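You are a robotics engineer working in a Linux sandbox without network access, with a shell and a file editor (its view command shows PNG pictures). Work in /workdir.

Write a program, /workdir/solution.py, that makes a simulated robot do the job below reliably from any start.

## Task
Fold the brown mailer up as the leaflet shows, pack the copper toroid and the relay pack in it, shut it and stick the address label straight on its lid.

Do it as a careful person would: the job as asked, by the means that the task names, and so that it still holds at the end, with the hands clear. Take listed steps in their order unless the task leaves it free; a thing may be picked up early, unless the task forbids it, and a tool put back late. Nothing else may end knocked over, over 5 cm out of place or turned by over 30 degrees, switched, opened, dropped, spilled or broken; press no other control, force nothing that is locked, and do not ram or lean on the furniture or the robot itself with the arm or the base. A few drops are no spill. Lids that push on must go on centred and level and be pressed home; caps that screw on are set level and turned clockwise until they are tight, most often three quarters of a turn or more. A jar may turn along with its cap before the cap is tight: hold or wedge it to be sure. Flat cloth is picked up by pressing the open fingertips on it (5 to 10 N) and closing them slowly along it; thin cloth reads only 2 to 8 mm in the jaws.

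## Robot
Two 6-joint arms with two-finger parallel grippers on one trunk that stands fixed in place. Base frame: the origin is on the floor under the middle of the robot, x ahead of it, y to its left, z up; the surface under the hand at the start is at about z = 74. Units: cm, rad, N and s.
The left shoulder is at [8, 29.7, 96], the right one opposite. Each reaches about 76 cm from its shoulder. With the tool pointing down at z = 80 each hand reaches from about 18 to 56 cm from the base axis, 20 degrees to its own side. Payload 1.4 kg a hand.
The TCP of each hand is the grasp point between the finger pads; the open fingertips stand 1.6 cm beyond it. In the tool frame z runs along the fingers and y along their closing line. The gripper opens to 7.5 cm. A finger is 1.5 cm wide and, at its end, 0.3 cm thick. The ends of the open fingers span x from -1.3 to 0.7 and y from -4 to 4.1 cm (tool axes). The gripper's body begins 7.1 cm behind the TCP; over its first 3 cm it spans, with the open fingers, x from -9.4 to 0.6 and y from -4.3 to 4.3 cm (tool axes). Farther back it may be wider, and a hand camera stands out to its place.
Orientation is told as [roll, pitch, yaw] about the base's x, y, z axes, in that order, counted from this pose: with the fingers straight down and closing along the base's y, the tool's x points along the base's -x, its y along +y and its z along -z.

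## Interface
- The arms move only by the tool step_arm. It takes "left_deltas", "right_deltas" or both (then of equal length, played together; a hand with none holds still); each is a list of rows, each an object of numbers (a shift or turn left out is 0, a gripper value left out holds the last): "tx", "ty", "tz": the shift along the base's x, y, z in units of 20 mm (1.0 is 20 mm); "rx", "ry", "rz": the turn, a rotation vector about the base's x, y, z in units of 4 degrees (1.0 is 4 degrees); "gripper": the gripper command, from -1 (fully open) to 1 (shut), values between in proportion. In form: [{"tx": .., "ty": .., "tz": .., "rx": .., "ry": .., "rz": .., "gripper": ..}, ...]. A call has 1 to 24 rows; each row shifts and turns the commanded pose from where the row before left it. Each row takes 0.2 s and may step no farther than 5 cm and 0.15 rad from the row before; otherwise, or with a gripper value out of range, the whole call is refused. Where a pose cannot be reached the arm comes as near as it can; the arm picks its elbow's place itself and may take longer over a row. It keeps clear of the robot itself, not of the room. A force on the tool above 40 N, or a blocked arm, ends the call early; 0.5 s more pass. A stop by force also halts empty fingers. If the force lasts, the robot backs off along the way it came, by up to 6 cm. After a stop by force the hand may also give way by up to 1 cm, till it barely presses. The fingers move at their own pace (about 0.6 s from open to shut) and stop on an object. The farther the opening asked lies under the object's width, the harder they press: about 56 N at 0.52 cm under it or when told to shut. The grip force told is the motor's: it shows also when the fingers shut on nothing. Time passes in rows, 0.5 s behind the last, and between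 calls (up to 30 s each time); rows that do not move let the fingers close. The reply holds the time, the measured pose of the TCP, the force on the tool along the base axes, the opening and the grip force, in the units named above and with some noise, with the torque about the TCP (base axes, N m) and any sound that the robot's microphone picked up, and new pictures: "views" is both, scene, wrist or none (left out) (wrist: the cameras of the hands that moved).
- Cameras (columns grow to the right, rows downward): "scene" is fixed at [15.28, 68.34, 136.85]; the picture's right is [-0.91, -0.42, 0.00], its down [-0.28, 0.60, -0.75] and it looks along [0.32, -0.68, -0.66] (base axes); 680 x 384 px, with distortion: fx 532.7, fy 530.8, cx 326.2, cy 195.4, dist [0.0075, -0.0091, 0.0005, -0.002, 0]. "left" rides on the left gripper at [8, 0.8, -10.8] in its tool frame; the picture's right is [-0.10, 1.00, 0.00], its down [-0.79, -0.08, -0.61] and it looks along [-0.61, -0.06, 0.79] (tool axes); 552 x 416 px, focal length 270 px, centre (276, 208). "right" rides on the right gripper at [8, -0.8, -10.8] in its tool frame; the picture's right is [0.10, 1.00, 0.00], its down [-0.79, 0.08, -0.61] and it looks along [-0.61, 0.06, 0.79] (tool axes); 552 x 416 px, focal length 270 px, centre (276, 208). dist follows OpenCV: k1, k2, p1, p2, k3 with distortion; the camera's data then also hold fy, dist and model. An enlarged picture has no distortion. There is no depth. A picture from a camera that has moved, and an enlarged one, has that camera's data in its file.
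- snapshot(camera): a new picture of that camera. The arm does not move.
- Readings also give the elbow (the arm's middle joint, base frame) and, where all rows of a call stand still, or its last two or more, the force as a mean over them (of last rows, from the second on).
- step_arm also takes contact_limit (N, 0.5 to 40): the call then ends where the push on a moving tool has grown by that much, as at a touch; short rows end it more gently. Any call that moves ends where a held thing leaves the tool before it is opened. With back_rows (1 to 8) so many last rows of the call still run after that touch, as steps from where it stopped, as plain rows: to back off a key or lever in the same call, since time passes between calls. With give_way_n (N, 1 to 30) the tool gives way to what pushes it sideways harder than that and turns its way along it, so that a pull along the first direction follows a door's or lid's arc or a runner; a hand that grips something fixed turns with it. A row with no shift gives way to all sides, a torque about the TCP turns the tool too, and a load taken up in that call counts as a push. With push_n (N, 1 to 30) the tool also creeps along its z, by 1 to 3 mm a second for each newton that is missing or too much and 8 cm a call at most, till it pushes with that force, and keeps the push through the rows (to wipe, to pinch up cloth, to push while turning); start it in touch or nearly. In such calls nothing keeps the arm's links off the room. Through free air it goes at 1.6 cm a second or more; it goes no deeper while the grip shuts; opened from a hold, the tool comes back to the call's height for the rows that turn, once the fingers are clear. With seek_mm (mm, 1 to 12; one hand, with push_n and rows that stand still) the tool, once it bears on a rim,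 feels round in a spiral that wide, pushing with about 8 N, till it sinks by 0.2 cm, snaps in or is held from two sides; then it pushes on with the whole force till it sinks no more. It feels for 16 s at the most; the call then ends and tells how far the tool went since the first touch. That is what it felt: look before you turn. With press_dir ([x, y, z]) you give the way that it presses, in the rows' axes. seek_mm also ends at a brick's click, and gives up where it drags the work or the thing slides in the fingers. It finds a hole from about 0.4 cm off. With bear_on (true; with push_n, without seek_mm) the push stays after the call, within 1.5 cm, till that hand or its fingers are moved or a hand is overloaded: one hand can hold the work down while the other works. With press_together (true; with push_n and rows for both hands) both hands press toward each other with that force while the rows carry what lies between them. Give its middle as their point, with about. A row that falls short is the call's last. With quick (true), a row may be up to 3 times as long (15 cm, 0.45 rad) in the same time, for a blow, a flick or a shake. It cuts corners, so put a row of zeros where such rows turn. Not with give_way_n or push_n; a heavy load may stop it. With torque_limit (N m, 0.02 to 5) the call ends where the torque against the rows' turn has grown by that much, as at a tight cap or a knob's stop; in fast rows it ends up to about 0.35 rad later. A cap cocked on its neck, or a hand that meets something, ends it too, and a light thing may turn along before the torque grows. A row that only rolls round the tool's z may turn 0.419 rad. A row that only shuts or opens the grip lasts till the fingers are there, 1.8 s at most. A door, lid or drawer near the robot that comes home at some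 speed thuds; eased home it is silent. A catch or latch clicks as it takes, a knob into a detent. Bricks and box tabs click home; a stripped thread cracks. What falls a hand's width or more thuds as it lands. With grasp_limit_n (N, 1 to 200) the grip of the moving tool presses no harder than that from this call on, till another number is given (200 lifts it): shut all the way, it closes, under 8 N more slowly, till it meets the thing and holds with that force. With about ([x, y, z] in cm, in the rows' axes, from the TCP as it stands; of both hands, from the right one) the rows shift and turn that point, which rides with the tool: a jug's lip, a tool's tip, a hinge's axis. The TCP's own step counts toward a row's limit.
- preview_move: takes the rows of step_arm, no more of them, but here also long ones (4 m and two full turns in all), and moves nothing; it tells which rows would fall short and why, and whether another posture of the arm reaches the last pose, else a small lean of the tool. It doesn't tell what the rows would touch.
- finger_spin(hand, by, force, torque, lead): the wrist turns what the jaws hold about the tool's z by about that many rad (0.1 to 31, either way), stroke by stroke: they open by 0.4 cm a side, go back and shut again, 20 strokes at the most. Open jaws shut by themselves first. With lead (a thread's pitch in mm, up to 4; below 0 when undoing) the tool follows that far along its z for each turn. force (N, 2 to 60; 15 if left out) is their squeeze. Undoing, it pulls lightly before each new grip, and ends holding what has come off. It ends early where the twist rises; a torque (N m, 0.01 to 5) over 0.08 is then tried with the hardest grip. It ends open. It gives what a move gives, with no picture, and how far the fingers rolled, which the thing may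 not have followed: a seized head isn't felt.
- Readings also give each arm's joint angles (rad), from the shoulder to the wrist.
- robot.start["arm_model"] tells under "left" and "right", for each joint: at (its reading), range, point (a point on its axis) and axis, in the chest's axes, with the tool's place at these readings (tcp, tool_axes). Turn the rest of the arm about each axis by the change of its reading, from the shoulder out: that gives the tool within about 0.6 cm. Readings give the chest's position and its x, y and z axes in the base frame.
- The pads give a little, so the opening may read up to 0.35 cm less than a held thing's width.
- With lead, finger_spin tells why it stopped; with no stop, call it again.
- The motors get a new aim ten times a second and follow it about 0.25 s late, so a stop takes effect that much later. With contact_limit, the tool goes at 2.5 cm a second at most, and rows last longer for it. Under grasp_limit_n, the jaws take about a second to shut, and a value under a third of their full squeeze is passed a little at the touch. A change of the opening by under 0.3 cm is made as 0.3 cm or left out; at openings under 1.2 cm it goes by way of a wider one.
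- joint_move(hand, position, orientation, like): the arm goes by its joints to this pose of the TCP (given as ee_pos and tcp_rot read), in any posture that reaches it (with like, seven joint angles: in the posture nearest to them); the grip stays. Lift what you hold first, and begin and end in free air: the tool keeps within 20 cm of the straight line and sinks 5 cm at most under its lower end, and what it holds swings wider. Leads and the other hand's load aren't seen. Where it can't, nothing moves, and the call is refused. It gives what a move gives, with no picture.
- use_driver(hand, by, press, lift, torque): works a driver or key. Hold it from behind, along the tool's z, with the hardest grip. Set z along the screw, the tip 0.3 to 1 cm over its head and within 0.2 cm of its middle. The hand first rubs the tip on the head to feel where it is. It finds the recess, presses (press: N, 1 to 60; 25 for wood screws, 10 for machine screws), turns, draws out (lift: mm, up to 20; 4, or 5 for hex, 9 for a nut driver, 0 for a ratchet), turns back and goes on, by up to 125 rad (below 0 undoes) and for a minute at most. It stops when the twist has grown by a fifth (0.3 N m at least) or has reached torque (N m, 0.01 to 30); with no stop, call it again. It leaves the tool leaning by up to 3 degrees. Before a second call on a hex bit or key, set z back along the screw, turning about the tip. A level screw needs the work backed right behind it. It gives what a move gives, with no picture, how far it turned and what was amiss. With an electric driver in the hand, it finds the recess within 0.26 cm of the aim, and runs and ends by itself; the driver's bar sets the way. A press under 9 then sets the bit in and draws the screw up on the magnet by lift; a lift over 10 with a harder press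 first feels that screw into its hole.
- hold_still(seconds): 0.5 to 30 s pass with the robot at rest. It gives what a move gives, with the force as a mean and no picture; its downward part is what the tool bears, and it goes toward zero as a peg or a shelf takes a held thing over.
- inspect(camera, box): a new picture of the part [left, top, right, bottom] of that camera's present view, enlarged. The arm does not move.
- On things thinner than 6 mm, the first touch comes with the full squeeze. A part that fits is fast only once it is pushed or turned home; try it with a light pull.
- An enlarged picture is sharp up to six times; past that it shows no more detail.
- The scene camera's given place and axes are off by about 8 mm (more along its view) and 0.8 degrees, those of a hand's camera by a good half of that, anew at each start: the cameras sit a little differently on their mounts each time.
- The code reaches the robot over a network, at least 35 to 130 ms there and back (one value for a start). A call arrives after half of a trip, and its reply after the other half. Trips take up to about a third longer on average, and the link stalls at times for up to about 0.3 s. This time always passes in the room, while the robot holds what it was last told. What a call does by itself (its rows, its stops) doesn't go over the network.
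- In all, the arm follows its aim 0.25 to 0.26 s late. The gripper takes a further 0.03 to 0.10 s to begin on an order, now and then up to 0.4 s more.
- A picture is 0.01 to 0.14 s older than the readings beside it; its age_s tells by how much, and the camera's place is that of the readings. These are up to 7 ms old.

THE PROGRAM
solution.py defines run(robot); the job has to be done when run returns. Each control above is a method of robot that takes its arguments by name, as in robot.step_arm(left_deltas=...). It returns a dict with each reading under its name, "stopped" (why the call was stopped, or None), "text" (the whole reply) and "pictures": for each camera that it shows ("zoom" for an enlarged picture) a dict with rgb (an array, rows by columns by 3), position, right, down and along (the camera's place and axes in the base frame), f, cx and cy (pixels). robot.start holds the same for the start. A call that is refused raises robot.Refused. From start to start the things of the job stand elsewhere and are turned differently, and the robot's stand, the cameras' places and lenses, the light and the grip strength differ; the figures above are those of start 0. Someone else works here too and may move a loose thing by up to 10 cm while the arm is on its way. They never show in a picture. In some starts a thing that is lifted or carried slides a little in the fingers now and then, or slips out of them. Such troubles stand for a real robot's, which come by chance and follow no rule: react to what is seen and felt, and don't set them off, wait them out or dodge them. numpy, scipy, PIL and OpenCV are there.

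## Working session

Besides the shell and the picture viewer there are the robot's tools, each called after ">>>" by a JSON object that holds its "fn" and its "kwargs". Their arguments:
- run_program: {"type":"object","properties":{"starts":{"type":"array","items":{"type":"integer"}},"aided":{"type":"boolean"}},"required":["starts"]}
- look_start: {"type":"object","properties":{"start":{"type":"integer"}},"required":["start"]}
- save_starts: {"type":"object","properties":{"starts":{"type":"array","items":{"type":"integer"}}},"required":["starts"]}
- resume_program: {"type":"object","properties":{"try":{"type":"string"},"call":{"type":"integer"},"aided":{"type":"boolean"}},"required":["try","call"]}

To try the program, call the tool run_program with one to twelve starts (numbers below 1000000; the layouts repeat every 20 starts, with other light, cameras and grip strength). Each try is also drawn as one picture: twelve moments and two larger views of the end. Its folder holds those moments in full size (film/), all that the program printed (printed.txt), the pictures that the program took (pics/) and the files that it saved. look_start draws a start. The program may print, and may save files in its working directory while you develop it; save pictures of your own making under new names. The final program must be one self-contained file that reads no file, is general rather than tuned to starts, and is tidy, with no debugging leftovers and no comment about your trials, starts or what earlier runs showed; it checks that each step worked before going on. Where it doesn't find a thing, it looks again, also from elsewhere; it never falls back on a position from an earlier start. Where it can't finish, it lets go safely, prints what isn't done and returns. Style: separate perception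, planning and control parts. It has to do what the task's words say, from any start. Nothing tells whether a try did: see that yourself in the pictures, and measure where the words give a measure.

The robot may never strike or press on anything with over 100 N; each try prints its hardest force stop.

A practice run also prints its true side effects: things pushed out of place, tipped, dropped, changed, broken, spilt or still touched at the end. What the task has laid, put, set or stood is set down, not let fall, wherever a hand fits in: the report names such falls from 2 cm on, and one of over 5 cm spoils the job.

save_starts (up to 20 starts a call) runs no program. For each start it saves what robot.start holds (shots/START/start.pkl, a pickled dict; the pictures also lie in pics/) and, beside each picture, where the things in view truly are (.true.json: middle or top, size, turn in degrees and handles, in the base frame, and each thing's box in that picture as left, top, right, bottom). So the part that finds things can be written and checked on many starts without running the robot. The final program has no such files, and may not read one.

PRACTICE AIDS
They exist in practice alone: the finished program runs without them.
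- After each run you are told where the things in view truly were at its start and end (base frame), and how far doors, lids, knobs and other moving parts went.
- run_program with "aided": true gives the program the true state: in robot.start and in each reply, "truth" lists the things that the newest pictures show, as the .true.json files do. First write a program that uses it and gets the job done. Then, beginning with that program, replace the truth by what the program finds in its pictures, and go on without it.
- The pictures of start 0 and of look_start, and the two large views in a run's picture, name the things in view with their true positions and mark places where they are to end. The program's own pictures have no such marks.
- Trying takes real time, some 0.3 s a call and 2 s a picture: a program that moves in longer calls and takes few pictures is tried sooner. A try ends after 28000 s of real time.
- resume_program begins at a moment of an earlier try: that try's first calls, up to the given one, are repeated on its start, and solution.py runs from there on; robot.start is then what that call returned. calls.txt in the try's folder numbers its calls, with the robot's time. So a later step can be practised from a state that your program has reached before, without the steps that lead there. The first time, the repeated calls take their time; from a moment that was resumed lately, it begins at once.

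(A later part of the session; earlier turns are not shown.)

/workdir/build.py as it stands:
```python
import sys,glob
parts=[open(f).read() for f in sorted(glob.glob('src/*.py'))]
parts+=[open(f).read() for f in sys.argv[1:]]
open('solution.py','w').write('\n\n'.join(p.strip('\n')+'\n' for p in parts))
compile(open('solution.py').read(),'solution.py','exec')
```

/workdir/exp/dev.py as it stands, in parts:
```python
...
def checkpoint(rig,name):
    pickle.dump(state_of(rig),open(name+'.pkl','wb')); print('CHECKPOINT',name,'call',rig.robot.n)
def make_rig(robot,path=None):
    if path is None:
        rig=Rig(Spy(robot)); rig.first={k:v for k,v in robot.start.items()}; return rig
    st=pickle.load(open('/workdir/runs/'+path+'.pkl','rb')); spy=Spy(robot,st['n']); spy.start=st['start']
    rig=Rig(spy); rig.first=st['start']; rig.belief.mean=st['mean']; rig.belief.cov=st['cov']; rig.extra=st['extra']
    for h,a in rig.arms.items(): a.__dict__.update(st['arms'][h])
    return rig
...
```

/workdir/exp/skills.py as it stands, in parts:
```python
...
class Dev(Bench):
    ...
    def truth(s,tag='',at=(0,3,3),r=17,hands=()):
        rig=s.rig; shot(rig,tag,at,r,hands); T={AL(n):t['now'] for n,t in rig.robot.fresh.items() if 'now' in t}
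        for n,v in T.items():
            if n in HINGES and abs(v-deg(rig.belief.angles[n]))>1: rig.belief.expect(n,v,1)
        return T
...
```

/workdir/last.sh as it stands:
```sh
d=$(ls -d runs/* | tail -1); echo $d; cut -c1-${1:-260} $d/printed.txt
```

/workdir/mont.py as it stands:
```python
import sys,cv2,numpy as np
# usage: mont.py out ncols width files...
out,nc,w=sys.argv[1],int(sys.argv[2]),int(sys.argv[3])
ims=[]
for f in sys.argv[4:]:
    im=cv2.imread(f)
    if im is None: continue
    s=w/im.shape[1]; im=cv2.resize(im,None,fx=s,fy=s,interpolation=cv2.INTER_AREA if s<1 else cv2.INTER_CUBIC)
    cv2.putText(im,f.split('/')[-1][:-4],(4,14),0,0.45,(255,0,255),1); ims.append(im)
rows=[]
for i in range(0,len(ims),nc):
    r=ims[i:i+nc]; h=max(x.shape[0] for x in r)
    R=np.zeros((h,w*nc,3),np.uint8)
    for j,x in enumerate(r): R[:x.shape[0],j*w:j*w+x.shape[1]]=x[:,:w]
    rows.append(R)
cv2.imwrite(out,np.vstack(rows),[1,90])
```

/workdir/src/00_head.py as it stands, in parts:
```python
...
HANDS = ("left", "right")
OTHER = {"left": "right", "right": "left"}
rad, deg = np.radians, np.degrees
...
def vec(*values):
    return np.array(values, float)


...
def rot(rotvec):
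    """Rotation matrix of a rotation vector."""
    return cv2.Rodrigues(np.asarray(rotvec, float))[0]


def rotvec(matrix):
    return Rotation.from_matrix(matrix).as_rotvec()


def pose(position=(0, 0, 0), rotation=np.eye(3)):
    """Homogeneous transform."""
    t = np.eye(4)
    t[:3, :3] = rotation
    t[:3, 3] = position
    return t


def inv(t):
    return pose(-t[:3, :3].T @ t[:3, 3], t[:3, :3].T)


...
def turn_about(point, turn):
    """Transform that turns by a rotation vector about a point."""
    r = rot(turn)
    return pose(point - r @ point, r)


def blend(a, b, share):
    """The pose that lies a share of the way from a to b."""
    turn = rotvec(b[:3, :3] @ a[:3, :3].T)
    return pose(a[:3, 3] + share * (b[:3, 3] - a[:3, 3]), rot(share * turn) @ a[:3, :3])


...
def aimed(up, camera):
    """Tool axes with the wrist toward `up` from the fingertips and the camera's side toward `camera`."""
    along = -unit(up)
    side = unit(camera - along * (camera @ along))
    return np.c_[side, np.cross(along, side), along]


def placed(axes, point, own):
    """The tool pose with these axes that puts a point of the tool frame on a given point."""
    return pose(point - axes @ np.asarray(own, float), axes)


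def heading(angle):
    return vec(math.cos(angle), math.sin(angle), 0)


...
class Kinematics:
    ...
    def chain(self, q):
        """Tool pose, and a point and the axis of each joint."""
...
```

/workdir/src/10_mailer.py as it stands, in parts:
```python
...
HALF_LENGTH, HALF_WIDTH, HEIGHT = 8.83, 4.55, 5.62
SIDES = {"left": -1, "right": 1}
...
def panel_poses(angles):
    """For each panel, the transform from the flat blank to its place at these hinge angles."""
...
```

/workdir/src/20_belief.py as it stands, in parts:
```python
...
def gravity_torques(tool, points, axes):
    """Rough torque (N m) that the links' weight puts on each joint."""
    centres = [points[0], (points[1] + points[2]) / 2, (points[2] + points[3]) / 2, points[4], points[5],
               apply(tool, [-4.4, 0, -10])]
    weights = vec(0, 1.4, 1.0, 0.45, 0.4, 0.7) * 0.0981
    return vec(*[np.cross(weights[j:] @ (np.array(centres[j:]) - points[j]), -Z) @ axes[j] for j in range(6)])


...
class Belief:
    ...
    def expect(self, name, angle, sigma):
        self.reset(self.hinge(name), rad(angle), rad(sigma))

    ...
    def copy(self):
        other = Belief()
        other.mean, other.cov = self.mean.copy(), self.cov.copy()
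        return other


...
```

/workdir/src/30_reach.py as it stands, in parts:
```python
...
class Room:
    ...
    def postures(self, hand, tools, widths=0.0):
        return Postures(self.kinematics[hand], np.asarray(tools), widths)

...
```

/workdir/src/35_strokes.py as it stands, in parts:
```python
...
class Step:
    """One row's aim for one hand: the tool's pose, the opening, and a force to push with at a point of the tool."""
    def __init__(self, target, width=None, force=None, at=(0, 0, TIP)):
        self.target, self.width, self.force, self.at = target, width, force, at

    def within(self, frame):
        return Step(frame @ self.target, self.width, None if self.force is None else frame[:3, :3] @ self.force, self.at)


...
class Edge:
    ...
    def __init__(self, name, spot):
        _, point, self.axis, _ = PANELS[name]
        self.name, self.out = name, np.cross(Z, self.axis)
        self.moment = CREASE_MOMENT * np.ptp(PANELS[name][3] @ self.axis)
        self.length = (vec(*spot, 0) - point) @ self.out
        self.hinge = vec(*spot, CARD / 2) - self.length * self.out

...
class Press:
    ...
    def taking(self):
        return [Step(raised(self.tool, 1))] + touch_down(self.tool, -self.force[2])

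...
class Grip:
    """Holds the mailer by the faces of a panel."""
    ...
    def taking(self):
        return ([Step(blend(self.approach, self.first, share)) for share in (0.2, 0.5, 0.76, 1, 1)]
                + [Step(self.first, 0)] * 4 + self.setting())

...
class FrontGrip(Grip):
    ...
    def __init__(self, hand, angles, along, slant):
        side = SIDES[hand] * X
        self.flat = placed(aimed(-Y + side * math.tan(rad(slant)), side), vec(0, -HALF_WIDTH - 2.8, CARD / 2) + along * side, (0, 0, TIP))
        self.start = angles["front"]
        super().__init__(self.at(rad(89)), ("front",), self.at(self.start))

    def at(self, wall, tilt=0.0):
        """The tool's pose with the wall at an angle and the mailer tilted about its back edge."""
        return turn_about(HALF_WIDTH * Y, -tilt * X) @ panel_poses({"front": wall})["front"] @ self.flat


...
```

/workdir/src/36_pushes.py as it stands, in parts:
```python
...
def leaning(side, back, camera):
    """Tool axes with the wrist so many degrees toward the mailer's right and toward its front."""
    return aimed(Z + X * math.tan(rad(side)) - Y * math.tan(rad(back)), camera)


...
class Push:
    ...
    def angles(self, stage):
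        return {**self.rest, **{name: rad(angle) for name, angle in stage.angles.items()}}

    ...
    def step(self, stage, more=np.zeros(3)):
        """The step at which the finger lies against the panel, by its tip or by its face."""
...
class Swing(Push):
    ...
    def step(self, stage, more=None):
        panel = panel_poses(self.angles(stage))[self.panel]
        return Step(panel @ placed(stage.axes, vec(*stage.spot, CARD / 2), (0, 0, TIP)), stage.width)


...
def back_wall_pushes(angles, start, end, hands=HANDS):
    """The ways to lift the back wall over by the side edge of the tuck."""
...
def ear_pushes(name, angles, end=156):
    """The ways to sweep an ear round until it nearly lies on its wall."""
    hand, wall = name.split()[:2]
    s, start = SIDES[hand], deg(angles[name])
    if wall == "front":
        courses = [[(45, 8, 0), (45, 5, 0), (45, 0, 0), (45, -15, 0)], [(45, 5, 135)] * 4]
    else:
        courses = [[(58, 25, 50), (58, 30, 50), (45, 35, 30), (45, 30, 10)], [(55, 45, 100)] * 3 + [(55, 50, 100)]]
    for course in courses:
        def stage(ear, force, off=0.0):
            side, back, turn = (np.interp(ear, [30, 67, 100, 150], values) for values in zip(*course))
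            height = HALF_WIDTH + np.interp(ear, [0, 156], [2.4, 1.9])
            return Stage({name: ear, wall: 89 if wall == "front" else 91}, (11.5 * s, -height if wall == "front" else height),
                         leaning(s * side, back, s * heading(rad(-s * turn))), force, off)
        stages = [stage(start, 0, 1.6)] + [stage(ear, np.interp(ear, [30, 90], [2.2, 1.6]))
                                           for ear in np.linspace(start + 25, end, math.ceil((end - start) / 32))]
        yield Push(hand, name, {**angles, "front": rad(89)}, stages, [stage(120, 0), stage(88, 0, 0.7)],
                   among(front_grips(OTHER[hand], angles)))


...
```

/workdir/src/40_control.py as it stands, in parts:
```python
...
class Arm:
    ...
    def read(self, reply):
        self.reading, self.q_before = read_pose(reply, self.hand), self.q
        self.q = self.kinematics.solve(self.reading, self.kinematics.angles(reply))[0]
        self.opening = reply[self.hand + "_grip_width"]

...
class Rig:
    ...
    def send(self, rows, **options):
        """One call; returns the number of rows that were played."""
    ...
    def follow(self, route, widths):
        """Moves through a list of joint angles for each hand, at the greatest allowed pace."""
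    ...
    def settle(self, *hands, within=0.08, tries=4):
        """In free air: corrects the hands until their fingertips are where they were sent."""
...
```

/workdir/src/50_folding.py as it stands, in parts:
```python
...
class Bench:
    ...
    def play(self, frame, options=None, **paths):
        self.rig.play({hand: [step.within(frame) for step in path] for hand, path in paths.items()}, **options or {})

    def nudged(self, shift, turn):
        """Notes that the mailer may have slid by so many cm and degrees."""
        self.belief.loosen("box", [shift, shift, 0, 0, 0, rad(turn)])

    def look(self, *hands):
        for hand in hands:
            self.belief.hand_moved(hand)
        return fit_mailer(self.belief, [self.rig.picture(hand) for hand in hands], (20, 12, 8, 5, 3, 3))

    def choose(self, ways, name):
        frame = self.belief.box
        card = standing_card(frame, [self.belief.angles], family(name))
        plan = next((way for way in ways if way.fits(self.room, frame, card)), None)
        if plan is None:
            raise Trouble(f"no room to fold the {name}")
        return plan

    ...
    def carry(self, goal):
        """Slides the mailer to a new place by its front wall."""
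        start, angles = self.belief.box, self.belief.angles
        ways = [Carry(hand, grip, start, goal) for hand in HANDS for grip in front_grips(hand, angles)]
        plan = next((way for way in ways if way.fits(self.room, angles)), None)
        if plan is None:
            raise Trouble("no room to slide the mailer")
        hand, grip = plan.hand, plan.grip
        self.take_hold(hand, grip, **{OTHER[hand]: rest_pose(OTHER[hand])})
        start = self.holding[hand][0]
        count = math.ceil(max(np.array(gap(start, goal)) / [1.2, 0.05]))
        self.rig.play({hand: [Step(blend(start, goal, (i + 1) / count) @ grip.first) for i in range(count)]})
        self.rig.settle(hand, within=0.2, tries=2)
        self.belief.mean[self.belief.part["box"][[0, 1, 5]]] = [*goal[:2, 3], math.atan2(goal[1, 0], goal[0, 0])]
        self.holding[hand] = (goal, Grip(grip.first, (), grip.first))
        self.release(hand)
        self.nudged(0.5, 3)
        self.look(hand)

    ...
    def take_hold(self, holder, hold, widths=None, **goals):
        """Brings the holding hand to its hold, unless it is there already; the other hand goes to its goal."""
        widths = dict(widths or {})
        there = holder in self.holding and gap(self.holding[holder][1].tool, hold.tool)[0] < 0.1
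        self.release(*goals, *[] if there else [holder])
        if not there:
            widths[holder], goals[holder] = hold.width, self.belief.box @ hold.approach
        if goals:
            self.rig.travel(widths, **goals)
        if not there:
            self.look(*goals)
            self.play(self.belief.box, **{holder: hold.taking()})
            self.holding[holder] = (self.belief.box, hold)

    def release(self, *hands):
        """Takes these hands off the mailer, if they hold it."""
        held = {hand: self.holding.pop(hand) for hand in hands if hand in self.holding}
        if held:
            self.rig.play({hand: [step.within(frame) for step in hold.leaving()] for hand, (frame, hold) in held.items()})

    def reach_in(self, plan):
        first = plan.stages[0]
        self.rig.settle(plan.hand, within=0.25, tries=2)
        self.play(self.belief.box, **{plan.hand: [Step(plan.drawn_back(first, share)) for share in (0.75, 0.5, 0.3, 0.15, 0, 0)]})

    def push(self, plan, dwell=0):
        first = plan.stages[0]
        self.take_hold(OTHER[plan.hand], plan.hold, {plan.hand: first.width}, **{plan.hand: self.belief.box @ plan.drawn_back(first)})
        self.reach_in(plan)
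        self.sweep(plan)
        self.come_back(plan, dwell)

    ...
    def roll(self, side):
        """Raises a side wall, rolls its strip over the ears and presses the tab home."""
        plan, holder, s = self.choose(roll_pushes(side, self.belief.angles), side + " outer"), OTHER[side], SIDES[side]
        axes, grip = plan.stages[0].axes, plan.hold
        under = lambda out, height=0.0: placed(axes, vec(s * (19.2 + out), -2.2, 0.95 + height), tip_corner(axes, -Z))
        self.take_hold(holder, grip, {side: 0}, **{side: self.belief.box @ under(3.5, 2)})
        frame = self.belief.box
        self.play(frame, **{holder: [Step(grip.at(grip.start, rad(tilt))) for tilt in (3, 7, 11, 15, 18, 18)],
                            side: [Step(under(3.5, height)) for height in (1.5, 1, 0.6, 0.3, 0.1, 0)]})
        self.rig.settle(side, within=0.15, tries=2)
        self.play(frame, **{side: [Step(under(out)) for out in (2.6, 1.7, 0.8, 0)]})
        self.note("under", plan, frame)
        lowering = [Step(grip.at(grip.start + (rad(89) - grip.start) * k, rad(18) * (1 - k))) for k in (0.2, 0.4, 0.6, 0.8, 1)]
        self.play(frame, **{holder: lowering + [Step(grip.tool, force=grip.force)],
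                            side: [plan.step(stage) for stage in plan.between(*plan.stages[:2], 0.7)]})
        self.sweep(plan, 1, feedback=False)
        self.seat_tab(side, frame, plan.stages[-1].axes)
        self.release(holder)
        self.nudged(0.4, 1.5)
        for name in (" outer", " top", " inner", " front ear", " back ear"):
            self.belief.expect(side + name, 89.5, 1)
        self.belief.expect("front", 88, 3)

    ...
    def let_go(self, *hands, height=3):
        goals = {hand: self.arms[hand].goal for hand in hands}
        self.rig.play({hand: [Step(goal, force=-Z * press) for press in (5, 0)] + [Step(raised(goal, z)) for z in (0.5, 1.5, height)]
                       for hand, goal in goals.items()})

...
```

```bash
cd /workdir; python3 - <<'E'
p='src/36_pushes.py'; t=open(p).read()
t=t.replace("courses = [[(58, 25, 50), (58, 30, 50), (45, 35, 30), (45, 30, 10)], [(55, 45, 100)] * 3 + [(55, 50, 100)]]","courses = [[(55, 45, 100)] * 3 + [(55, 50, 100)], [(55, 38, 90)] * 3 + [(50, 42, 90)]]")
open(p,'w').write(t)
p='src/35_strokes.py'; t=open(p).read()
t=t.replace('''        self.start = angles["front"]
        super().__init__(self.at(rad(89)), ("front",), self.at(self.start))

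    def at(self, wall, tilt=0.0):
        """The tool's pose with the wall at an angle and the mailer tilted about its back edge."""
        return turn_about(HALF_WIDTH * Y, -tilt * X) @ panel_poses({"front": wall})["front"] @ self.flat
''','''        upright, first = (panel_poses({"front": wall})["front"] @ flat for wall in (rad(89), angles["front"]))
        super().__init__(upright, ("front",), first)

    def lifting(self, tilts):
        """Steps that tilt the mailer about its back edge by so many degrees."""
        return [Step(turn_about(HALF_WIDTH * Y, -rad(tilt) * X) @ self.tool) for tilt in tilts]
''').replace("self.flat = placed(aimed(-Y + side","flat = placed(aimed(-Y + side")
open(p,'w').write(t)
p='src/50_folding.py'; t=open(p).read()
t=t.replace('''            self.look(*goals)
            self.play(self.belief.box, **{holder: hold.taking()})
            self.holding[holder] = (self.belief.box, hold)
''','''            self.rig.settle(holder, within=0.15, tries=2)
            self.look(holder)
            self.play(self.belief.box, **{holder: hold.taking()})
            self.holding[holder] = (self.belief.box, hold)
            self.nudged(0.2, 1.5)
            if hold.touched == ("front",):
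                self.belief.expect("front", 89, 2)
        if OTHER[holder] in goals:
            self.rig.settle(OTHER[holder], within=0.25, tries=2)
            self.look(OTHER[holder])
''')
t=t.replace("        self.rig.settle(plan.hand, within=0.25, tries=2)\n        self.play(self.belief.box, **{plan.hand: [Step(plan.drawn_back","        self.play(self.belief.box, **{plan.hand: [Step(plan.drawn_back")
t=t.replace('''        frame = self.belief.box
        self.play(frame, **{holder: [Step(grip.at(grip.start, rad(tilt))) for tilt in (3, 7, 11, 15, 18, 18)],
''','''        frame, grip = self.belief.box, self.holding[holder][1]
        own = lambda steps: [step.within(inv(frame) @ self.holding[holder][0]) for step in steps]
        self.play(frame, **{holder: own(grip.lifting((3, 7, 11, 14, 15, 15))),
''')
t=t.replace('''        lowering = [Step(grip.at(grip.start + (rad(89) - grip.start) * k, rad(18) * (1 - k))) for k in (0.2, 0.4, 0.6, 0.8, 1)]
        self.play(frame, **{holder: lowering + [Step(grip.tool, force=grip.force)],
''','''        self.play(frame, **{holder: own(grip.lifting((12, 9, 6, 3, 0)) + [Step(grip.tool, force=grip.force)]),
''')
t=t.replace("        axes, grip = plan.stages[0].axes, plan.hold\n","        axes = plan.stages[0].axes\n").replace("self.take_hold(holder, grip, {side: 0}","self.take_hold(holder, plan.hold, {side: 0}")
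t=t.replace("Step(blend(start, goal, (i + 1) / count) @ grip.first)","Step(blend(start, goal, (i + 1) / count) @ grip.tool)").replace("self.holding[hand] = (goal, Grip(grip.first, (), grip.first))","self.holding[hand] = (goal, grip)")
open(p,'w').write(t)
E
cat > exp/e56.py <<'E'
def run(robot):
    rig=make_rig(robot,'090_start14/back'); b=Dev(rig); A=lambda:rig.belief.angles
    b.let_go('left')
    for n in ('right back ear','right front ear','left back ear','left front ear'):
        plan=b.choose(ear_pushes(n,A()),n)
        b.push(plan,2); b.truth(n.replace(' ','_'))
    b.release(*HANDS); checkpoint(rig,'ears')
    plan=b.choose(back_wall_pushes(A(),deg(A()['back']),97),'back'); plan.returns[0].angles['back']=84
    b.push(plan,10); b.release(*HANDS); b.look(*HANDS); b.truth('upright'); checkpoint(rig,'upright')
    for side in ('right','left'):
        b.roll(side); b.look(*HANDS); b.truth(side); checkpoint(rig,side+'_rolled')
E
python3 build.py exp/dev.py exp/skills.py exp/e56.py
```

```text
(no output)
```

>>> {"fn": "resume_program", "kwargs": {"try": "090_start14", "call": 155, "aided": true}}

```text
start 14: the program crashed; ended at 519 s after 200 calls; force stops 0; side effects: order front is still touched; picture: runs/092_start14/film.png
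truly, at the start (base frame, cm): brown mailer middle [38.2, 2.4, 74.1], turned -85.0 degrees; copper toroid middle [48.5, 26.3, 74.8], turned 20.0 degrees; brown mailer inside top [38.6, 2.4, 74.3], turned -85.0 degrees; relay pack middle [32.5, 27.2, 74.8], turned -124.0 degrees; address label middle [57.9, -29.0, 81.6], turned -109.0 degrees; brown mailer left wall top middle [36.9, 17.1, 74.1], turned to -0.0 degrees (shut 90.0, open 0.0); brown mailer left inner wall middle [36.7, 20.1, 74.1], turned to -0.0 degrees (shut 90.0, open 0.0); brown mailer left outer wall middle [37.2, 14.0, 74.1], turned to -0.0 degrees (shut 90.0, open 0.0); brown mailer right front ear middle [32.0, -8.7, 74.1], turned to -0.0 degrees (shut 90.0, open 0.0); brown mailer left front ear middle [30.2, 12.1, 74.1], turned to -0.0 degrees (shut 90.0, open 0.0); brown mailer front wall middle [31.0, 1.7, 74.1], turned to 0.0 degrees (shut 90.0, open 0.0); brown mailer left back ear middle [44.5, 13.4, 74.1], turned to 0.0 degrees (shut 90.0, open 0.0); brown mailer right outer wall middle [39.3, -9.2, 74.1], turned to -0.0 degrees (shut 90.0, open 0.0); brown mailer right wall top middle [39.5, -12.4, 74.1], turned to -0.0 degrees (shut 90.0, open 0.0); brown mailer right inner wall middle [39.8, -15.4, 74.1], turned to -0.0 degrees (shut 90.0, open 0.0); brown mailer left lid wing middle [51.8, 13.3, 74.1], turned to 0.0 degrees (shut 90.0, open 0.0)
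truly, at the end (base frame, cm): brown mailer middle [37.0, -0.4, 74.2], turned -91.0 degrees; copper toroid middle [48.5, 26.3, 74.8], turned 20.0 degrees; brown mailer inside top [37.3, -0.4, 74.3], turned -91.0 degrees; relay pack middle [32.5, 27.2, 74.8], turned -124.0 degrees; address label middle [57.9, -29.0, 81.6], turned -109.0 degrees; brown mailer right inner wall middle [36.8, -8.5, 77.2], turned to 98.9 degrees (shut 90.0, open 0.0); brown mailer right wall top middle [36.8, -8.9, 79.8], turned to 80.3 degrees (shut 90.0, open 0.0); brown mailer right outer wall middle [36.8, -9.2, 77.0], turned to 89.6 degrees (shut 90.0, open 0.0); brown mailer front wall middle [32.4, -0.3, 76.9], turned to 90.0 degrees (shut 90.0, open 0.0); brown mailer left front ear middle [34.5, 8.3, 76.8], turned to 86.2 degrees (shut 90.0, open 0.0); brown mailer right back ear middle [39.5, -8.9, 76.9], turned to 89.4 degrees (shut 90.0, open 0.0); brown mailer left back ear middle [39.7, 8.2, 76.9], turned to 88.1 degrees (shut 90.0, open 0.0); brown mailer left lid wing middle [41.8, 9.3, 84.2], turned to -1.4 degrees (shut 90.0, open 0.0); brown mailer left outer wall middle [37.1, 11.3, 74.2], turned to 0.7 degrees (shut 90.0, open 0.0); brown mailer back wall middle [41.5, -0.4, 77.0], turned to 88.8 degrees (shut 90.0, open 0.0); brown mailer left wall top middle [37.1, 14.4, 74.4], turned to 27.2 degrees (shut 90.0, open 0.0)
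truly, parts that move: brown mailer left wall top turns from 90 (shut) to 0 (open) degrees: -0 at the start, -0 to 52.2 on the way, 27.2 at the end; brown mailer left inner wall turns from 90 (shut) to 0 (open) degrees: -0 at the start, -1 to 13.9 on the way, -1 at the end; brown mailer left outer wall turns from 90 (shut) to 0 (open) degrees: -0 at the start, -0 to 16.5 on the way, 0.7 at the end; brown mailer right front ear turns from 90 (shut) to 0 (open) degrees: -0 at the start, -1 to 165.9 on the way, 89.4 at the end; brown mailer left front ear turns from 90 (shut) to 0 (open) degrees: -0 at the start, -1 to 164 on the way, 86.2 at the end; brown mailer front wall turns from 90 (shut) to 0 (open) degrees: 0 at the start, 0 to 91.4 on the way, 90 at the end; brown mailer left back ear turns from 90 (shut) to 0 (open) degrees: 0 at the start, -0.7 to 156.1 on the way, 88.1 at the end; brown mailer right outer wall turns from 90 (shut) to 0 (open) degrees: -0 at the start, -0 to 90.6 on the way, 89.6 at the end
7.6 [8.25 0.17 0.82] 1 [-0.8, 0.7, 10.9]
   CHEAT box [36.05 -0.84] -90.4
23 look n 44 box 36.49 -0.60 -88.6 true [36.8, -0.5, 74.1] -90.0 0 front=88/88 lbe=88/88 lfe=73/73 lo=0/0 lt=0/0 lg=-1/0 rbe=89/89 rfe=89/89 ri=98/98 ro=89/87 rt=80/80 t 459.8
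24 right [36.8, -0.5, 74.1] -90.0 0 fw=88 lbe=88 lfe=73 llw=-1 low=0 rbe=89 rfe=89 riw=98 row=89 rwt=80
CHECKPOINT right_rolled call 316
25 look n 27 box 36.48 -0.57 -89.5 true [36.8, -0.5, 74.1] -90.0 0 back=88/87 front=88/88 lo=0/0 lt=0/0 lid=0/1 rbe=89/89 rfe=89/89 ri=98/98 ro=89/89 rt=80/80 t 465.9
26 look n 59 box 36.31 -0.34 -90.7 true [36.7, -0.5, 74.1] -91.0 0 back=88/88 front=89/89 lo=0/0 lt=0/0 lid=0/1 rbe=89/89 rfe=89/89 ri=98/98 ro=89/89 rt=80/80 t 470.5
27 under [36.8, -0.9, 75.3] -90.0 13 bw=88 fw=91 low=1 lwt=0 lid=0 rbe=89 rfe=89 riw=98 row=89 rwt=80
   at [40, 22, 10] lag [0.12 0.51 0.53] more [0. 0. 0.] {'li': 14, 'lt': 52, 'lo': 16}
   at [65, 22, 10] lag [-0.13  0.35  0.47] more [0. 0. 0.] {'lo': 1, 'li': -1, 'lt': 27}
   at [88, 24, 10] lag [-0.22  0.32  0.27] more [0. 0. 0.] {'lid': 1, 'back': 89, 'lo': 1}
   at [92, 48, 12] lag [-0.07  0.51  0.68] more [0. 0. 0.] {'lid': 1, 'lo': 1, 'back': 89}
   at [91, 76, 12] lag [0.33 0.96 0.88] more [0. 0. 0.] {'lo': 1, 'lt': 27, 'back': 89}
   at [90, 96, 20] lag [1.03 1.05 1.  ] more [0. 0. 0.] {'lo': 1, 'lt': 27, 'li': -1}
   at [90, 96, 48] lag [1.42 0.91 0.85] more [0. 0. 0.] {'lo': 1, 'lt': 27, 'li': -1}
   at [90, 90, 70] lag [1.18 0.67 0.63] more [0. 0. 0.] {'lo': 1, 'lt': 27, 'li': -1}
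light 0.26 10.1 [-8.51 -0.31  1.26]
stroked 0.29 6.4 [-8.4  -0.46  0.54] 0 [0.1, -1.2, 12.8]
light 0.26 10.2 [-8.51 -0.3   1.32]
stroked 0.26 10.1 [-8.38 -0.52  0.52] 0 [0.7, -0.4, 14.8]
light 0.29 6.9 [-8.58 -0.33  1.26]
stroked 0.29 6.7 [-8.49 -0.43  0.5 ] 0 [-0.9, -0.9, 11.9]
Traceback (most recent call last):
  File "solution.py", line 1878, in run
    b.roll(side); b.look(*HANDS); b.truth(side); checkpoint(rig,side+'_rolled')
    ~~~~~~^^^^^^
  File "solution.py", line 1658, in roll
    self.seat_tab(side, frame, plan.stages[-1].axes)
    ~~~~~~~~~~~~~^^^^^^^^^^^^^^^^^^^^^^^^^^^^^^^^^^^
  File "solution.py", line 1680, in seat_tab
    raise Trouble(f"the {side} wall's tab did not click")
<run_path>.Trouble: the left wall's tab did not click
```

```bash
cd /workdir; ./last.sh 250 | head -75; ls runs/092_start14/*.png | tail -12
```

```text
runs/092_start14
1 look n 64 box 37.24 -0.98 -94.2 true [37.5, -1.0, 74.2] -95.0 0 front=80/80 lbe=0/-1 lfe=-1/0 lt=0/0 rbe=0/0 rfe=-1/-2 t 263.2
2 look n 33 box 37.01 -1.03 -93.0 true [37.2, -1.0, 74.1] -94.0 0 back=83/83 front=89/89 lbe=0/0 lfe=-1/0 lt=0/0 rbe=0/0 rfe=-1/-1 t 269.8
   at [25, 91] lag [0.16 0.52 0.38] more [0.57 2.19 1.64] {'rbe': 32, 'back': 87}
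   at [58, 91] lag [ 0.08 -0.59 -0.34] more [0.38 0.14 0.63] {'rbe': 54, 'back': 84}
   at [90, 91] lag [ 0.21 -0.04 -0.26] more [0.63 0.09 0.31] {'rbe': 96, 'back': 83}
   at [123, 91] lag [-0.08 -0.35 -0.16] more [ 0.53 -0.34  0.13] {'rbe': 126, 'back': 73}
   at [156, 91] lag [ 0.02 -0.43 -0.26] more [ 0.56 -0.85 -0.19] {'rbe': 157, 'back': 67, 'lid': 1}
3 pushed [37.2, -1.0, 74.1] -94.0 0 bw=67 fw=89 lbe=0 lfe=-1 lwt=0 lid=1 rbe=157 rfe=-1
4 right_back_ear [37.2, -1.0, 74.1] -94.0 0 bw=67 fw=89 lbe=0 lfe=-1 lwt=0 rbe=88 rfe=-1
5 look n 109 box 36.73 -1.03 -93.2 true [37.2, -1.0, 74.1] -94.0 0 back=67/64 front=89/90 lbe=0/-1 lfe=-1/0 lt=0/0 rbe=88/88 rfe=-1/0 t 294.2
   at [24, 89] lag [ 0.19 -0.08 -0.11] more [ 0.23 -0.09 -0.14] {'rfe': 22, 'front': 90, 'back': 67}
   at [57, 89] lag [ 0.54 -1.05 -0.4 ] more [ 1.31 -0.97 -0.58] {'rfe': 79, 'front': 90, 'back': 67}
   at [90, 89] lag [ 0.19 -0.4  -0.1 ] more [ 0.75 -0.74  0.  ] {'rfe': 100, 'front': 90, 'back': 67}
   at [123, 89] lag [0.09 0.13 0.09] more [-0.19  0.42  0.77] {'rfe': 136, 'front': 90, 'back': 67}
   at [156, 89] lag [ 0.29  0.1  -0.4 ] more [0.16 0.55 0.3 ] {'rfe': 166, 'front': 90, 'back': 67}
6 pushed [37.3, -1.0, 74.1] -93.0 0 bw=67 fw=89 lfe=-1 lwt=0 rbe=88 rfe=165
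7 right_front_ear [37.3, -1.0, 74.1] -93.0 0 bw=67 fw=89 lfe=-1 lwt=0 rbe=88 rfe=93
8 look n 74 box 37.10 -1.14 -93.3 true [37.3, -1.0, 74.1] -93.0 0 front=80/79 lfe=-1/0 lt=0/0 rbe=88/88 rfe=93/93 t 323.5
9 look n 40 box 37.13 -1.10 -94.8 true [37.3, -1.0, 74.1] -94.0 0 back=69/69 front=89/89 lfe=-1/-1 lt=0/0 rbe=88/88 rfe=93/93 t 330.1
   at [24, 91] lag [-0.12  0.42  0.34] more [-0.55  2.29  1.99] {'lbe': 30, 'back': 84}
   at [57, 91] lag [-0.06 -0.24 -0.17] more [-0.47 -0.14  0.45] {'lbe': 53, 'back': 88}
   at [90, 91] lag [-0.22  0.11 -0.1 ] more [-0.73 -0.01  0.33] {'lbe': 96, 'back': 83}
   at [123, 91] lag [-0.03 -0.27 -0.33] more [-0.76 -0.34 -0.07] {'lbe': 127, 'back': 72}
   at [156, 91] lag [ 0.2  -0.22 -0.12] more [-0.53 -0.6  -0.22] {'lbe': 155, 'back': 68, 'lid': 0}
10 pushed [37.3, -1.0, 74.1] -94.0 0 bw=68 fw=89 lbe=156 lfe=0 lwt=0 rbe=88 rfe=93
11 left_back_ear [37.3, -1.0, 74.1] -94.0 0 bw=68 fw=89 lbe=88 lfe=0 lwt=0 rbe=88 rfe=93
12 look n 54 box 36.88 -0.72 -94.2 true [37.3, -1.0, 74.1] -94.0 0 back=68/67 front=88/88 lbe=88/88 lfe=0/-1 lt=0/0 rbe=88/92 rfe=93/93 t 356.7
   at [24, 89] lag [-0.23 -0.3  -0.21] more [-0.27 -0.36 -0.25] {'lfe': 24, 'front': 89, 'back': 68}
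   at [57, 89] lag [-0.11  0.06 -0.15] more [-0.27  0.55 -0.25] {'lfe': 53, 'front': 89, 'back': 68}
   at [90, 89] lag [ 0.01 -0.05 -0.14] more [-0.27 -0.35 -0.88] {'lfe': 89, 'front': 89, 'back': 68}
   at [123, 89] lag [-1.11 -1.55 -0.71] more [-0.77 -1.6  -1.49] {'lfe': 112, 'front': 89, 'back': 68}
   at [156, 89] lag [0.27 0.52 0.28] more [-0.49  1.39 -1.34] {'lfe': 152, 'front': 90, 'back': 68}
13 pushed [36.5, -0.6, 74.1] -91.0 0 bw=68 fw=89 lbe=88 lfe=149 lwt=0 rbe=88 rfe=93
14 left_front_ear [36.5, -0.6, 74.1] -92.0 0 bw=68 fw=89 lbe=88 lfe=69 lwt=0 rbe=88 rfe=93
CHECKPOINT ears call 258
15 look n 25 box 36.23 -0.65 -91.7 true [36.5, -0.6, 74.1] -92.0 0 back=68/67 front=80/80 lbe=88/88 lfe=69/69 lt=0/0 rbe=88/88 tuck=0/0 t 387.7
16 look n 65 box 36.41 -0.68 -91.1 true [36.5, -0.6, 74.2] -92.0 0 back=68/67 front=80/80 lbe=88/88 lfe=69/69 lt=0/0 lid=0/1 tuck=0/0 t 392.2
   at [79, 8, 2] lag [0.05 0.36 0.24] more [-0.25  1.38  1.97] {'tuck': 1, 'lid': 1, 'back': 85}
17 pushed [36.5, -0.6, 74.2] -92.0 0 bw=84 fw=80 lbe=88 lfe=69 llw=-1 lwt=0 lid=0 tf=0
18 look n 120 box 36.28 -0.62 -91.5 true [36.4, -0.6, 74.2] -91.0 0 back=83/83 front=80/80 lbe=88/88 lfe=69/69 lt=0/0 lg=-1/-1 lid=0/1 tuck=0/0 t 413.6
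19 upright [36.4, -0.6, 74.2] -91.0 0 bw=83 fw=80 lbe=88 lfe=69 llw=-1 lwt=0 lid=0 tf=0
CHECKPOINT upright call 278
20 look n 43 box 36.17 -0.62 -91.3 true [36.4, -0.7, 74.2] -91.0 0 back=83/83 front=80/80 lbe=88/88 lfe=73/73 lt=0/0 lg=-1/-1 lid=0/1 t 421.6
21 look n 77 box 36.05 -0.84 -90.4 true [36.3, -0.8, 74.1] -90.0 0 back=83/83 front=88/88 lbe=88/85 lfe=73/73 lt=0/0 lg=-1/-1 lid=0/1 rfe=93/93 t 428.3
22 under [36.3, -0.2, 75.5] -90.0 15 bw=80 fw=89 lbe=88 lfe=73 llw=-1 lwt=0 lid=0 rfe=93 row=1
   at [40, 22, 10] lag [-0.06  0.04 -0.06] more [0. 0. 0.] {'ri': 10, 'rt': 31, 'ro': 32, 'back': 80}
   at [65, 22, 10] lag [-0.44  0.51  0.53] more [0. 0. 0.] {'ri': 8, 'rt': 26, 'ro': 58, 'back': 80}
   at [88, 24, 10] lag [-0.4   0.22  0.17] more [0. 0. 0.] {'ri': 6, 'rt': 23, 'ro': 86, 'back': 80, 'lid': 1}
   at [92, 48, 12] lag [-0.14  0.08  0.15] more [0. 0. 0.] {'ri': 12, 'rt': 50, 'ro': 91, 'lid': 1, 'back': 80}
   at [91, 76, 12] lag [ 0.34 -0.05 -0.16] more [0. 0. 0.] {'ri': 12, 'rt': 78, 'ro': 88, 'lid': 1, 'back': 80}
   at [90, 96, 20] lag [-0.17 -0.12 -0.19] more [0. 0. 0.] {'rt': 83, 'ri': 38, 'ro': 87, 'back': 80, 'lid': 1}
   at [90, 96, 48] lag [ 0.07 -0.25 -0.21] more [0. 0. 0.] {'ri': 60, 'ro': 88, 'rt': 87, 'back': 80}
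   at [90, 90, 70] lag [-0.08 -0.27 -0.26] more [0. 0. 0.] {'ri': 77, 'ro': 89, 'rt': 87, 'back': 80}
light 0.9 9.5 [8.25 0.23 2.  ]
   [310] heard: click
stroked 0.96 7.6 [8.25 0.17 0.82] 1 [-0.8, 0.7, 10.9]
   CHEAT box [36.05 -0.84] -90.4
23 look n 44 box 36.49 -0.60 -88.6 true [36.8, -0.5, 74.1] -90.0 0 front=88/88 lbe=88/88 lfe=73/73 lo=0/0 lt=0/0 lg=-1/0 rbe=89/89 rfe=89/89 ri=98/98 ro=89/87 rt=80/80 t 459.8
24 right [36.8, -0.5, 74.1] -90.0 0 fw=88 lbe=88 lfe=73 llw=-1 low=0 rbe=89 rfe=89 riw=98 row=89 rwt=80
CHECKPOINT right_rolled call 316
25 look n 27 box 36.48 -0.57 -89.5 true [36.8, -0.5, 74.1] -90.0 0 back=88/87 front=88/88 lo=0/0 lt=0/0 lid=0/1 rbe=89/89 rfe=89/89 ri=98/98 ro=89/89 rt=80/80 t 465.9
26 look n 59 box 36.31 -0.34 -90.7 true [36.7, -0.5, 74.1] -91.0 0 back=88/88 front=89/89 lo=0/0 lt=0/0 lid=0/1 rbe=89/89 rfe=89/89 ri=98/98 ro=89/89 rt=80/80 t 470.5
27 under [36.8, -0.9, 75.3] -90.0 13 bw=88 fw=91 low=1 lwt=0 lid=0 rbe=89 rfe=89 riw=98 row=89 rwt=80
   at [40, 22, 10] lag [0.12 0.51 0.53] more [0. 0. 0.] {'li': 14, 'lt': 52, 'lo': 16}
   at [65, 22, 10] lag [-0.13  0.35  0.47] more [0. 0. 0.] {'lo': 1, 'li': -1, 'lt': 27}
   at [88, 24, 10] lag [-0.22  0.32  0.27] more [0. 0. 0.] {'lid': 1, 'back': 89, 'lo': 1}
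   at [92, 48, 12] lag [-0.07  0.51  0.68] more [0. 0. 0.] {'lid': 1, 'lo': 1, 'back': 89}
   at [91, 76, 12] lag [0.33 0.96 0.88] more [0. 0. 0.] {'lo': 1, 'lt': 27, 'back': 89}
   at [90, 96, 20] lag [1.03 1.05 1.  ] more [0. 0. 0.] {'lo': 1, 'lt': 27, 'li': -1}
   at [90, 96, 48] lag [1.42 0.91 0.85] more [0. 0. 0.] {'lo': 1, 'lt': 27, 'li': -1}
   at [90, 90, 70] lag [1.18 0.67 0.63] more [0. 0. 0.] {'lo': 1, 'lt': 27, 'li': -1}
light 0.26 10.1 [-8.51 -0.31  1.26]
stroked 0.29 6.4 [-8.4  -0.46  0.54] 0 [0.1, -1.2, 12.8]
light 0.26 10.2 [-8.51 -0.3   1.32]
runs/092_start14/s18_look_left.png
runs/092_start14/s18_look_right.png
runs/092_start14/s19_upright.png
runs/092_start14/s20_look_left.png
runs/092_start14/s21_look_right.png
runs/092_start14/s22_under.png
runs/092_start14/s23_look_left.png
runs/092_start14/s23_look_right.png
runs/092_start14/s24_right.png
runs/092_start14/s25_look_right.png
runs/092_start14/s26_look_left.png
runs/092_start14/s27_under.png
```

```bash
cd /workdir; awk '$1>=238 && $1<=258' runs/092_start14/log.txt | cut -c1-150; cat runs/092_start14/calls.txt | sed -n '238,258p' | cut -c1-100; python3 mont.py v/a.jpg 3 620 runs/092_start14/s13_pushed.png runs/092_start14/s14*.png runs/092_start14/s06*.png runs/092_start14/s22_under.png runs/092_start14/s27_under.png runs/092_start14/s26_look_left.png
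```

```text
238 360.5 l5 [34.32, 11.25, 77.93] w0.00 f[-8.9, 1.8, 4.1] | [31.77, -5.68, 78.48] w0.23 f[3.2, 0.4, 2.2]
240 361.8 l3 [34.68, 10.59, 77.48] w0.00 f[-6.8, 3.9, 2.6] | [31.77, -5.68, 78.48] w0.23 f[3.9, 0.3, 2.4]
241 362.7 l2 [35.3, 10.32, 77.81] w0.00 f[-6.0, 3.8, 1.7] | [31.77, -5.68, 78.48] w0.23 f[3.0, 1.3, 2.1]
243 364.2 l4 [36.73, 8.66, 77.96] w0.00 f[-5.0, 3.5, 2.4] | [31.77, -5.69, 78.48] w0.23 f[3.2, 1.2, 3.1]
244 365.2 l2 [36.07, 8.72, 77.69] w0.00 f[-0.5, 1.6, 2.4] | [31.77, -5.69, 78.48] w0.23 f[3.0, 0.9, 2.0]
246 366.7 l4 [33.82, 8.78, 76.56] w0.00 f[-6.8, 7.8, 2.0] | [31.77, -5.7, 78.48] w0.23 f[2.4, -0.1, 3.7]
247 367.8 l2 [37.42, 5.97, 78.18] w0.00 f[0.7, 0.7, -3.6] | [31.77, -5.73, 78.48] w0.23 f[2.8, 0.8, 3.1]
248 368.8 l2 [37.25, 5.85, 78.19] w0.00 f[6.7, -0.9, -1.7] | [31.76, -5.73, 78.48] w0.23 f[2.3, 0.8, 3.0]
250 370.5 l4 [33.95, 5.53, 77.54] w0.00 f[-0.6, 0.6, 2.7] | [31.39, -5.61, 78.48] w0.23 f[2.2, 1.1, 1.8]
251 371.4 l2 [33.38, 6.02, 77.13] w0.00 f[-0.6, 0.4, 3.5] | [31.39, -5.61, 78.48] w0.23 f[2.6, 1.3, 3.3]
252 372.4 l2 [34.23, 6.11, 77.02] w0.00 f[-1.4, 0.2, 0.2] | [31.39, -5.61, 78.48] w0.23 f[2.0, 0.7, 3.3]
254 375.1 hold_still [34.45, 6.03, 77.02] w0.00 f[0.1, -0.1, 1.5] | [31.38, -5.61, 78.48] w0.23 f[1.6, 1.7, 2.9]
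256 377.8 l10 [36.0, 13.21, 80.35] w0.00 f[-1.9, -1.6, -4.1] | [31.37, -5.62, 78.48] w0.23 f[1.4, 1.8, 2.7]
258 379.9 r7 [36.03, 13.19, 80.38] w0.00 f[-1.2, -1.5, -2.5] | [31.96, -8.04, 83.24] w5.05 f[-1.1, 1.0, -3.8]
238 360.5 s step_arm
239 360.6 s inspect
240 361.8 s step_arm
241 362.7 s step_arm
242 362.8 s inspect
243 364.2 s step_arm
244 365.2 s step_arm
245 365.3 s inspect
246 366.7 s step_arm
247 367.8 s step_arm
248 368.8 s step_arm
249 369.1 s inspect
250 370.5 s step_arm
251 371.4 s step_arm
252 372.4 s step_arm
253 372.5 s inspect
254 375.1 s hold_still
255 375.1 s inspect
256 377.8 s step_arm
257 377.8 s inspect
258 379.9 s step_arm
```

View /workdir/v/a.jpg

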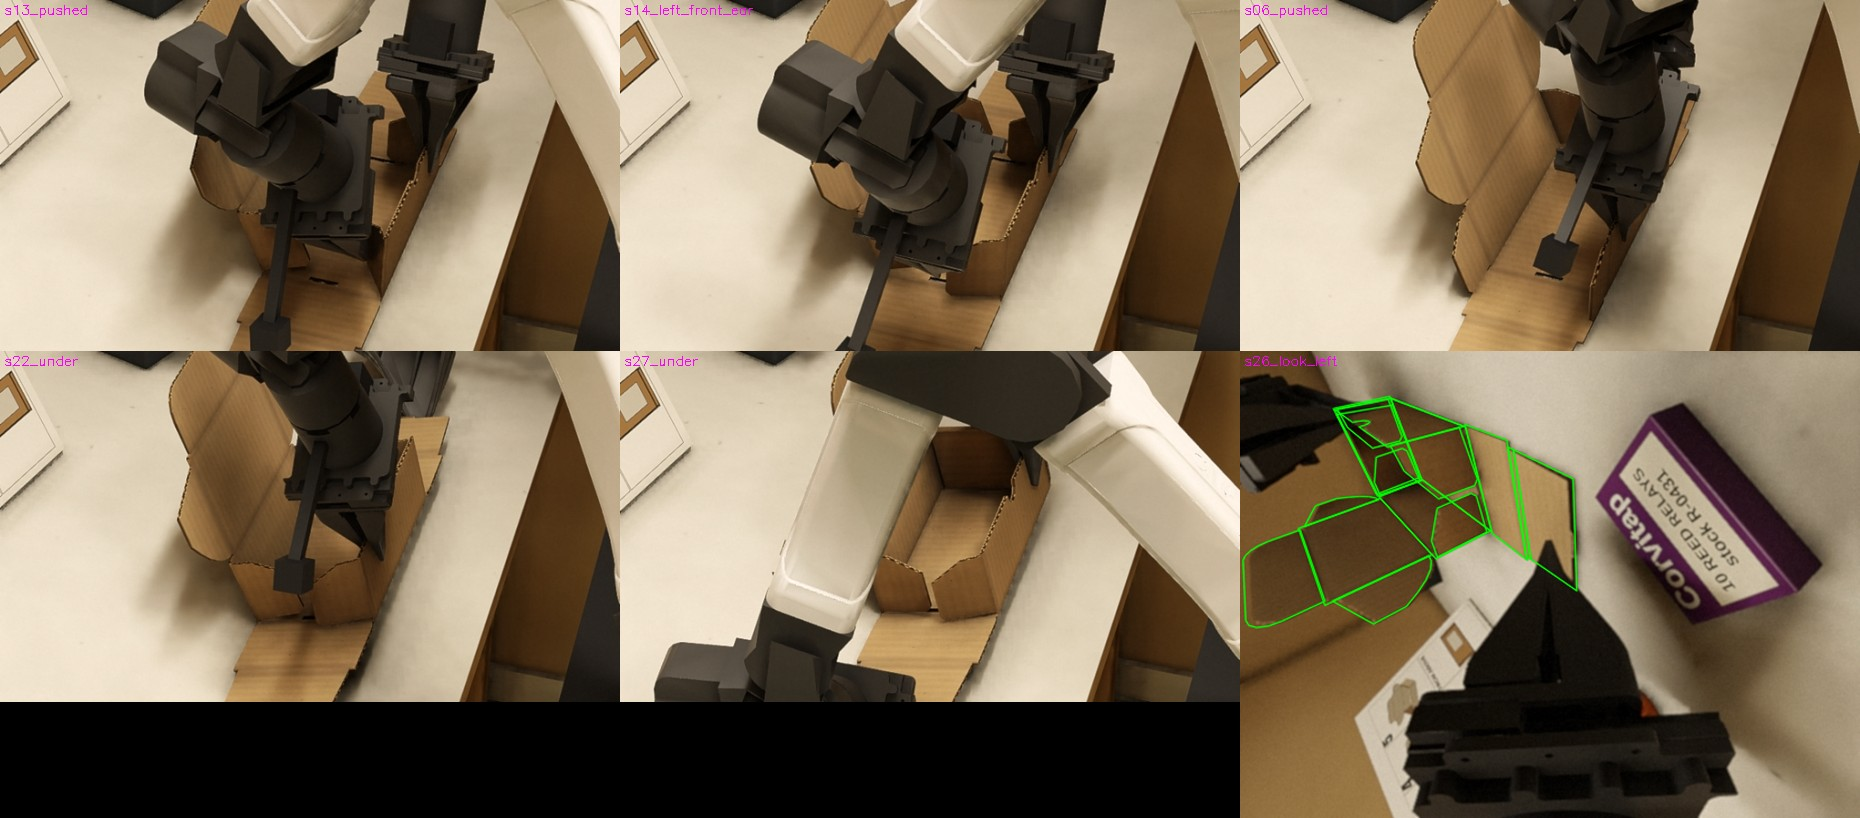

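```bash
cd /workdir
cat > exp/e57.py <<'E'
def run(robot):
    rig=make_rig(robot); rs=np.random.RandomState(1); D=[]
    def raw(qs):
        rows={}
        for h,path in qs.items():
            a=rig.arms[h]; rows[h]=[]
            for q in path:
                t=a.kinematics.chain(q)[0]
                rows[h].append(dict(zip(("tx","ty","tz","rx","ry","rz"),map(float,np.r_[(t[:3,3]-a.command[:3,3])/2,deg(rotvec(t[:3,:3]@a.command[:3,:3].T))/4]))))
                a.command=t; a.aim=a.sent=q
        rig.send(rows)
        for h in qs: a=rig.arms[h]; D.append((k,tag,h,a.sent.copy(),a.q.copy(),gravity_torques(*a.kinematics.chain(a.q)),rig.reply['time']))
    for k,(x,y,z,side,back,turn) in enumerate([(34,26,96,0,0,0),(44,22,94,30,-10,60),(30,18,93,50,10,90),(38,16,94,55,40,100),(48,28,95,0,25,0),(28,24,94,10,-25,30),(36,14,93,45,0,0),(40,18,98,70,-10,20)]):
        T={}
        for h,s in SIDES.items():
            R=rot(Z*rad(-90))@leaning(s*side,back,s*heading(rad(-s*(90-turn)))); T[h]=pose((x,-s*y,z),R)
        P={h:rig.room.postures(h,T[h]) for h in HANDS}
        if min(deg(p.margin) for p in P.values())<6: print('skip',k); continue
        rig.follow([{h:rig.arms[h].aim for h in HANDS},{h:P[h].q for h in HANDS}],{})
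        q0={h:rig.arms[h].aim.copy() for h in HANDS}; now=0.
        def to(v,n):
            global tag
            nonlocal now
            raw({h:[q0[h]+rad(now+(v-now)*(i+1)/n)*vec(1,1,-1,1,1,1) for i in range(n)] for h in HANDS}); now=v
        global tag
        tag='pre'; to(-3,3)
        tag='up'; to(0,3); to(3,3)
        tag='down'; to(0,3); to(-3,3)
        if k in(1,3,5):
            tag='small'
            for v in np.arange(-2.5,2.1,.5): to(v,1)
            tag='wait'
            for _ in range(2): to(2,8)
            tag='jump'; to(0,1); to(2,1); to(-.5,1); to(2,1)
    pickle.dump(D,open('fr.pkl','wb'))
E
python3 build.py exp/dev.py exp/e57.py
```

```text
(no output)
```

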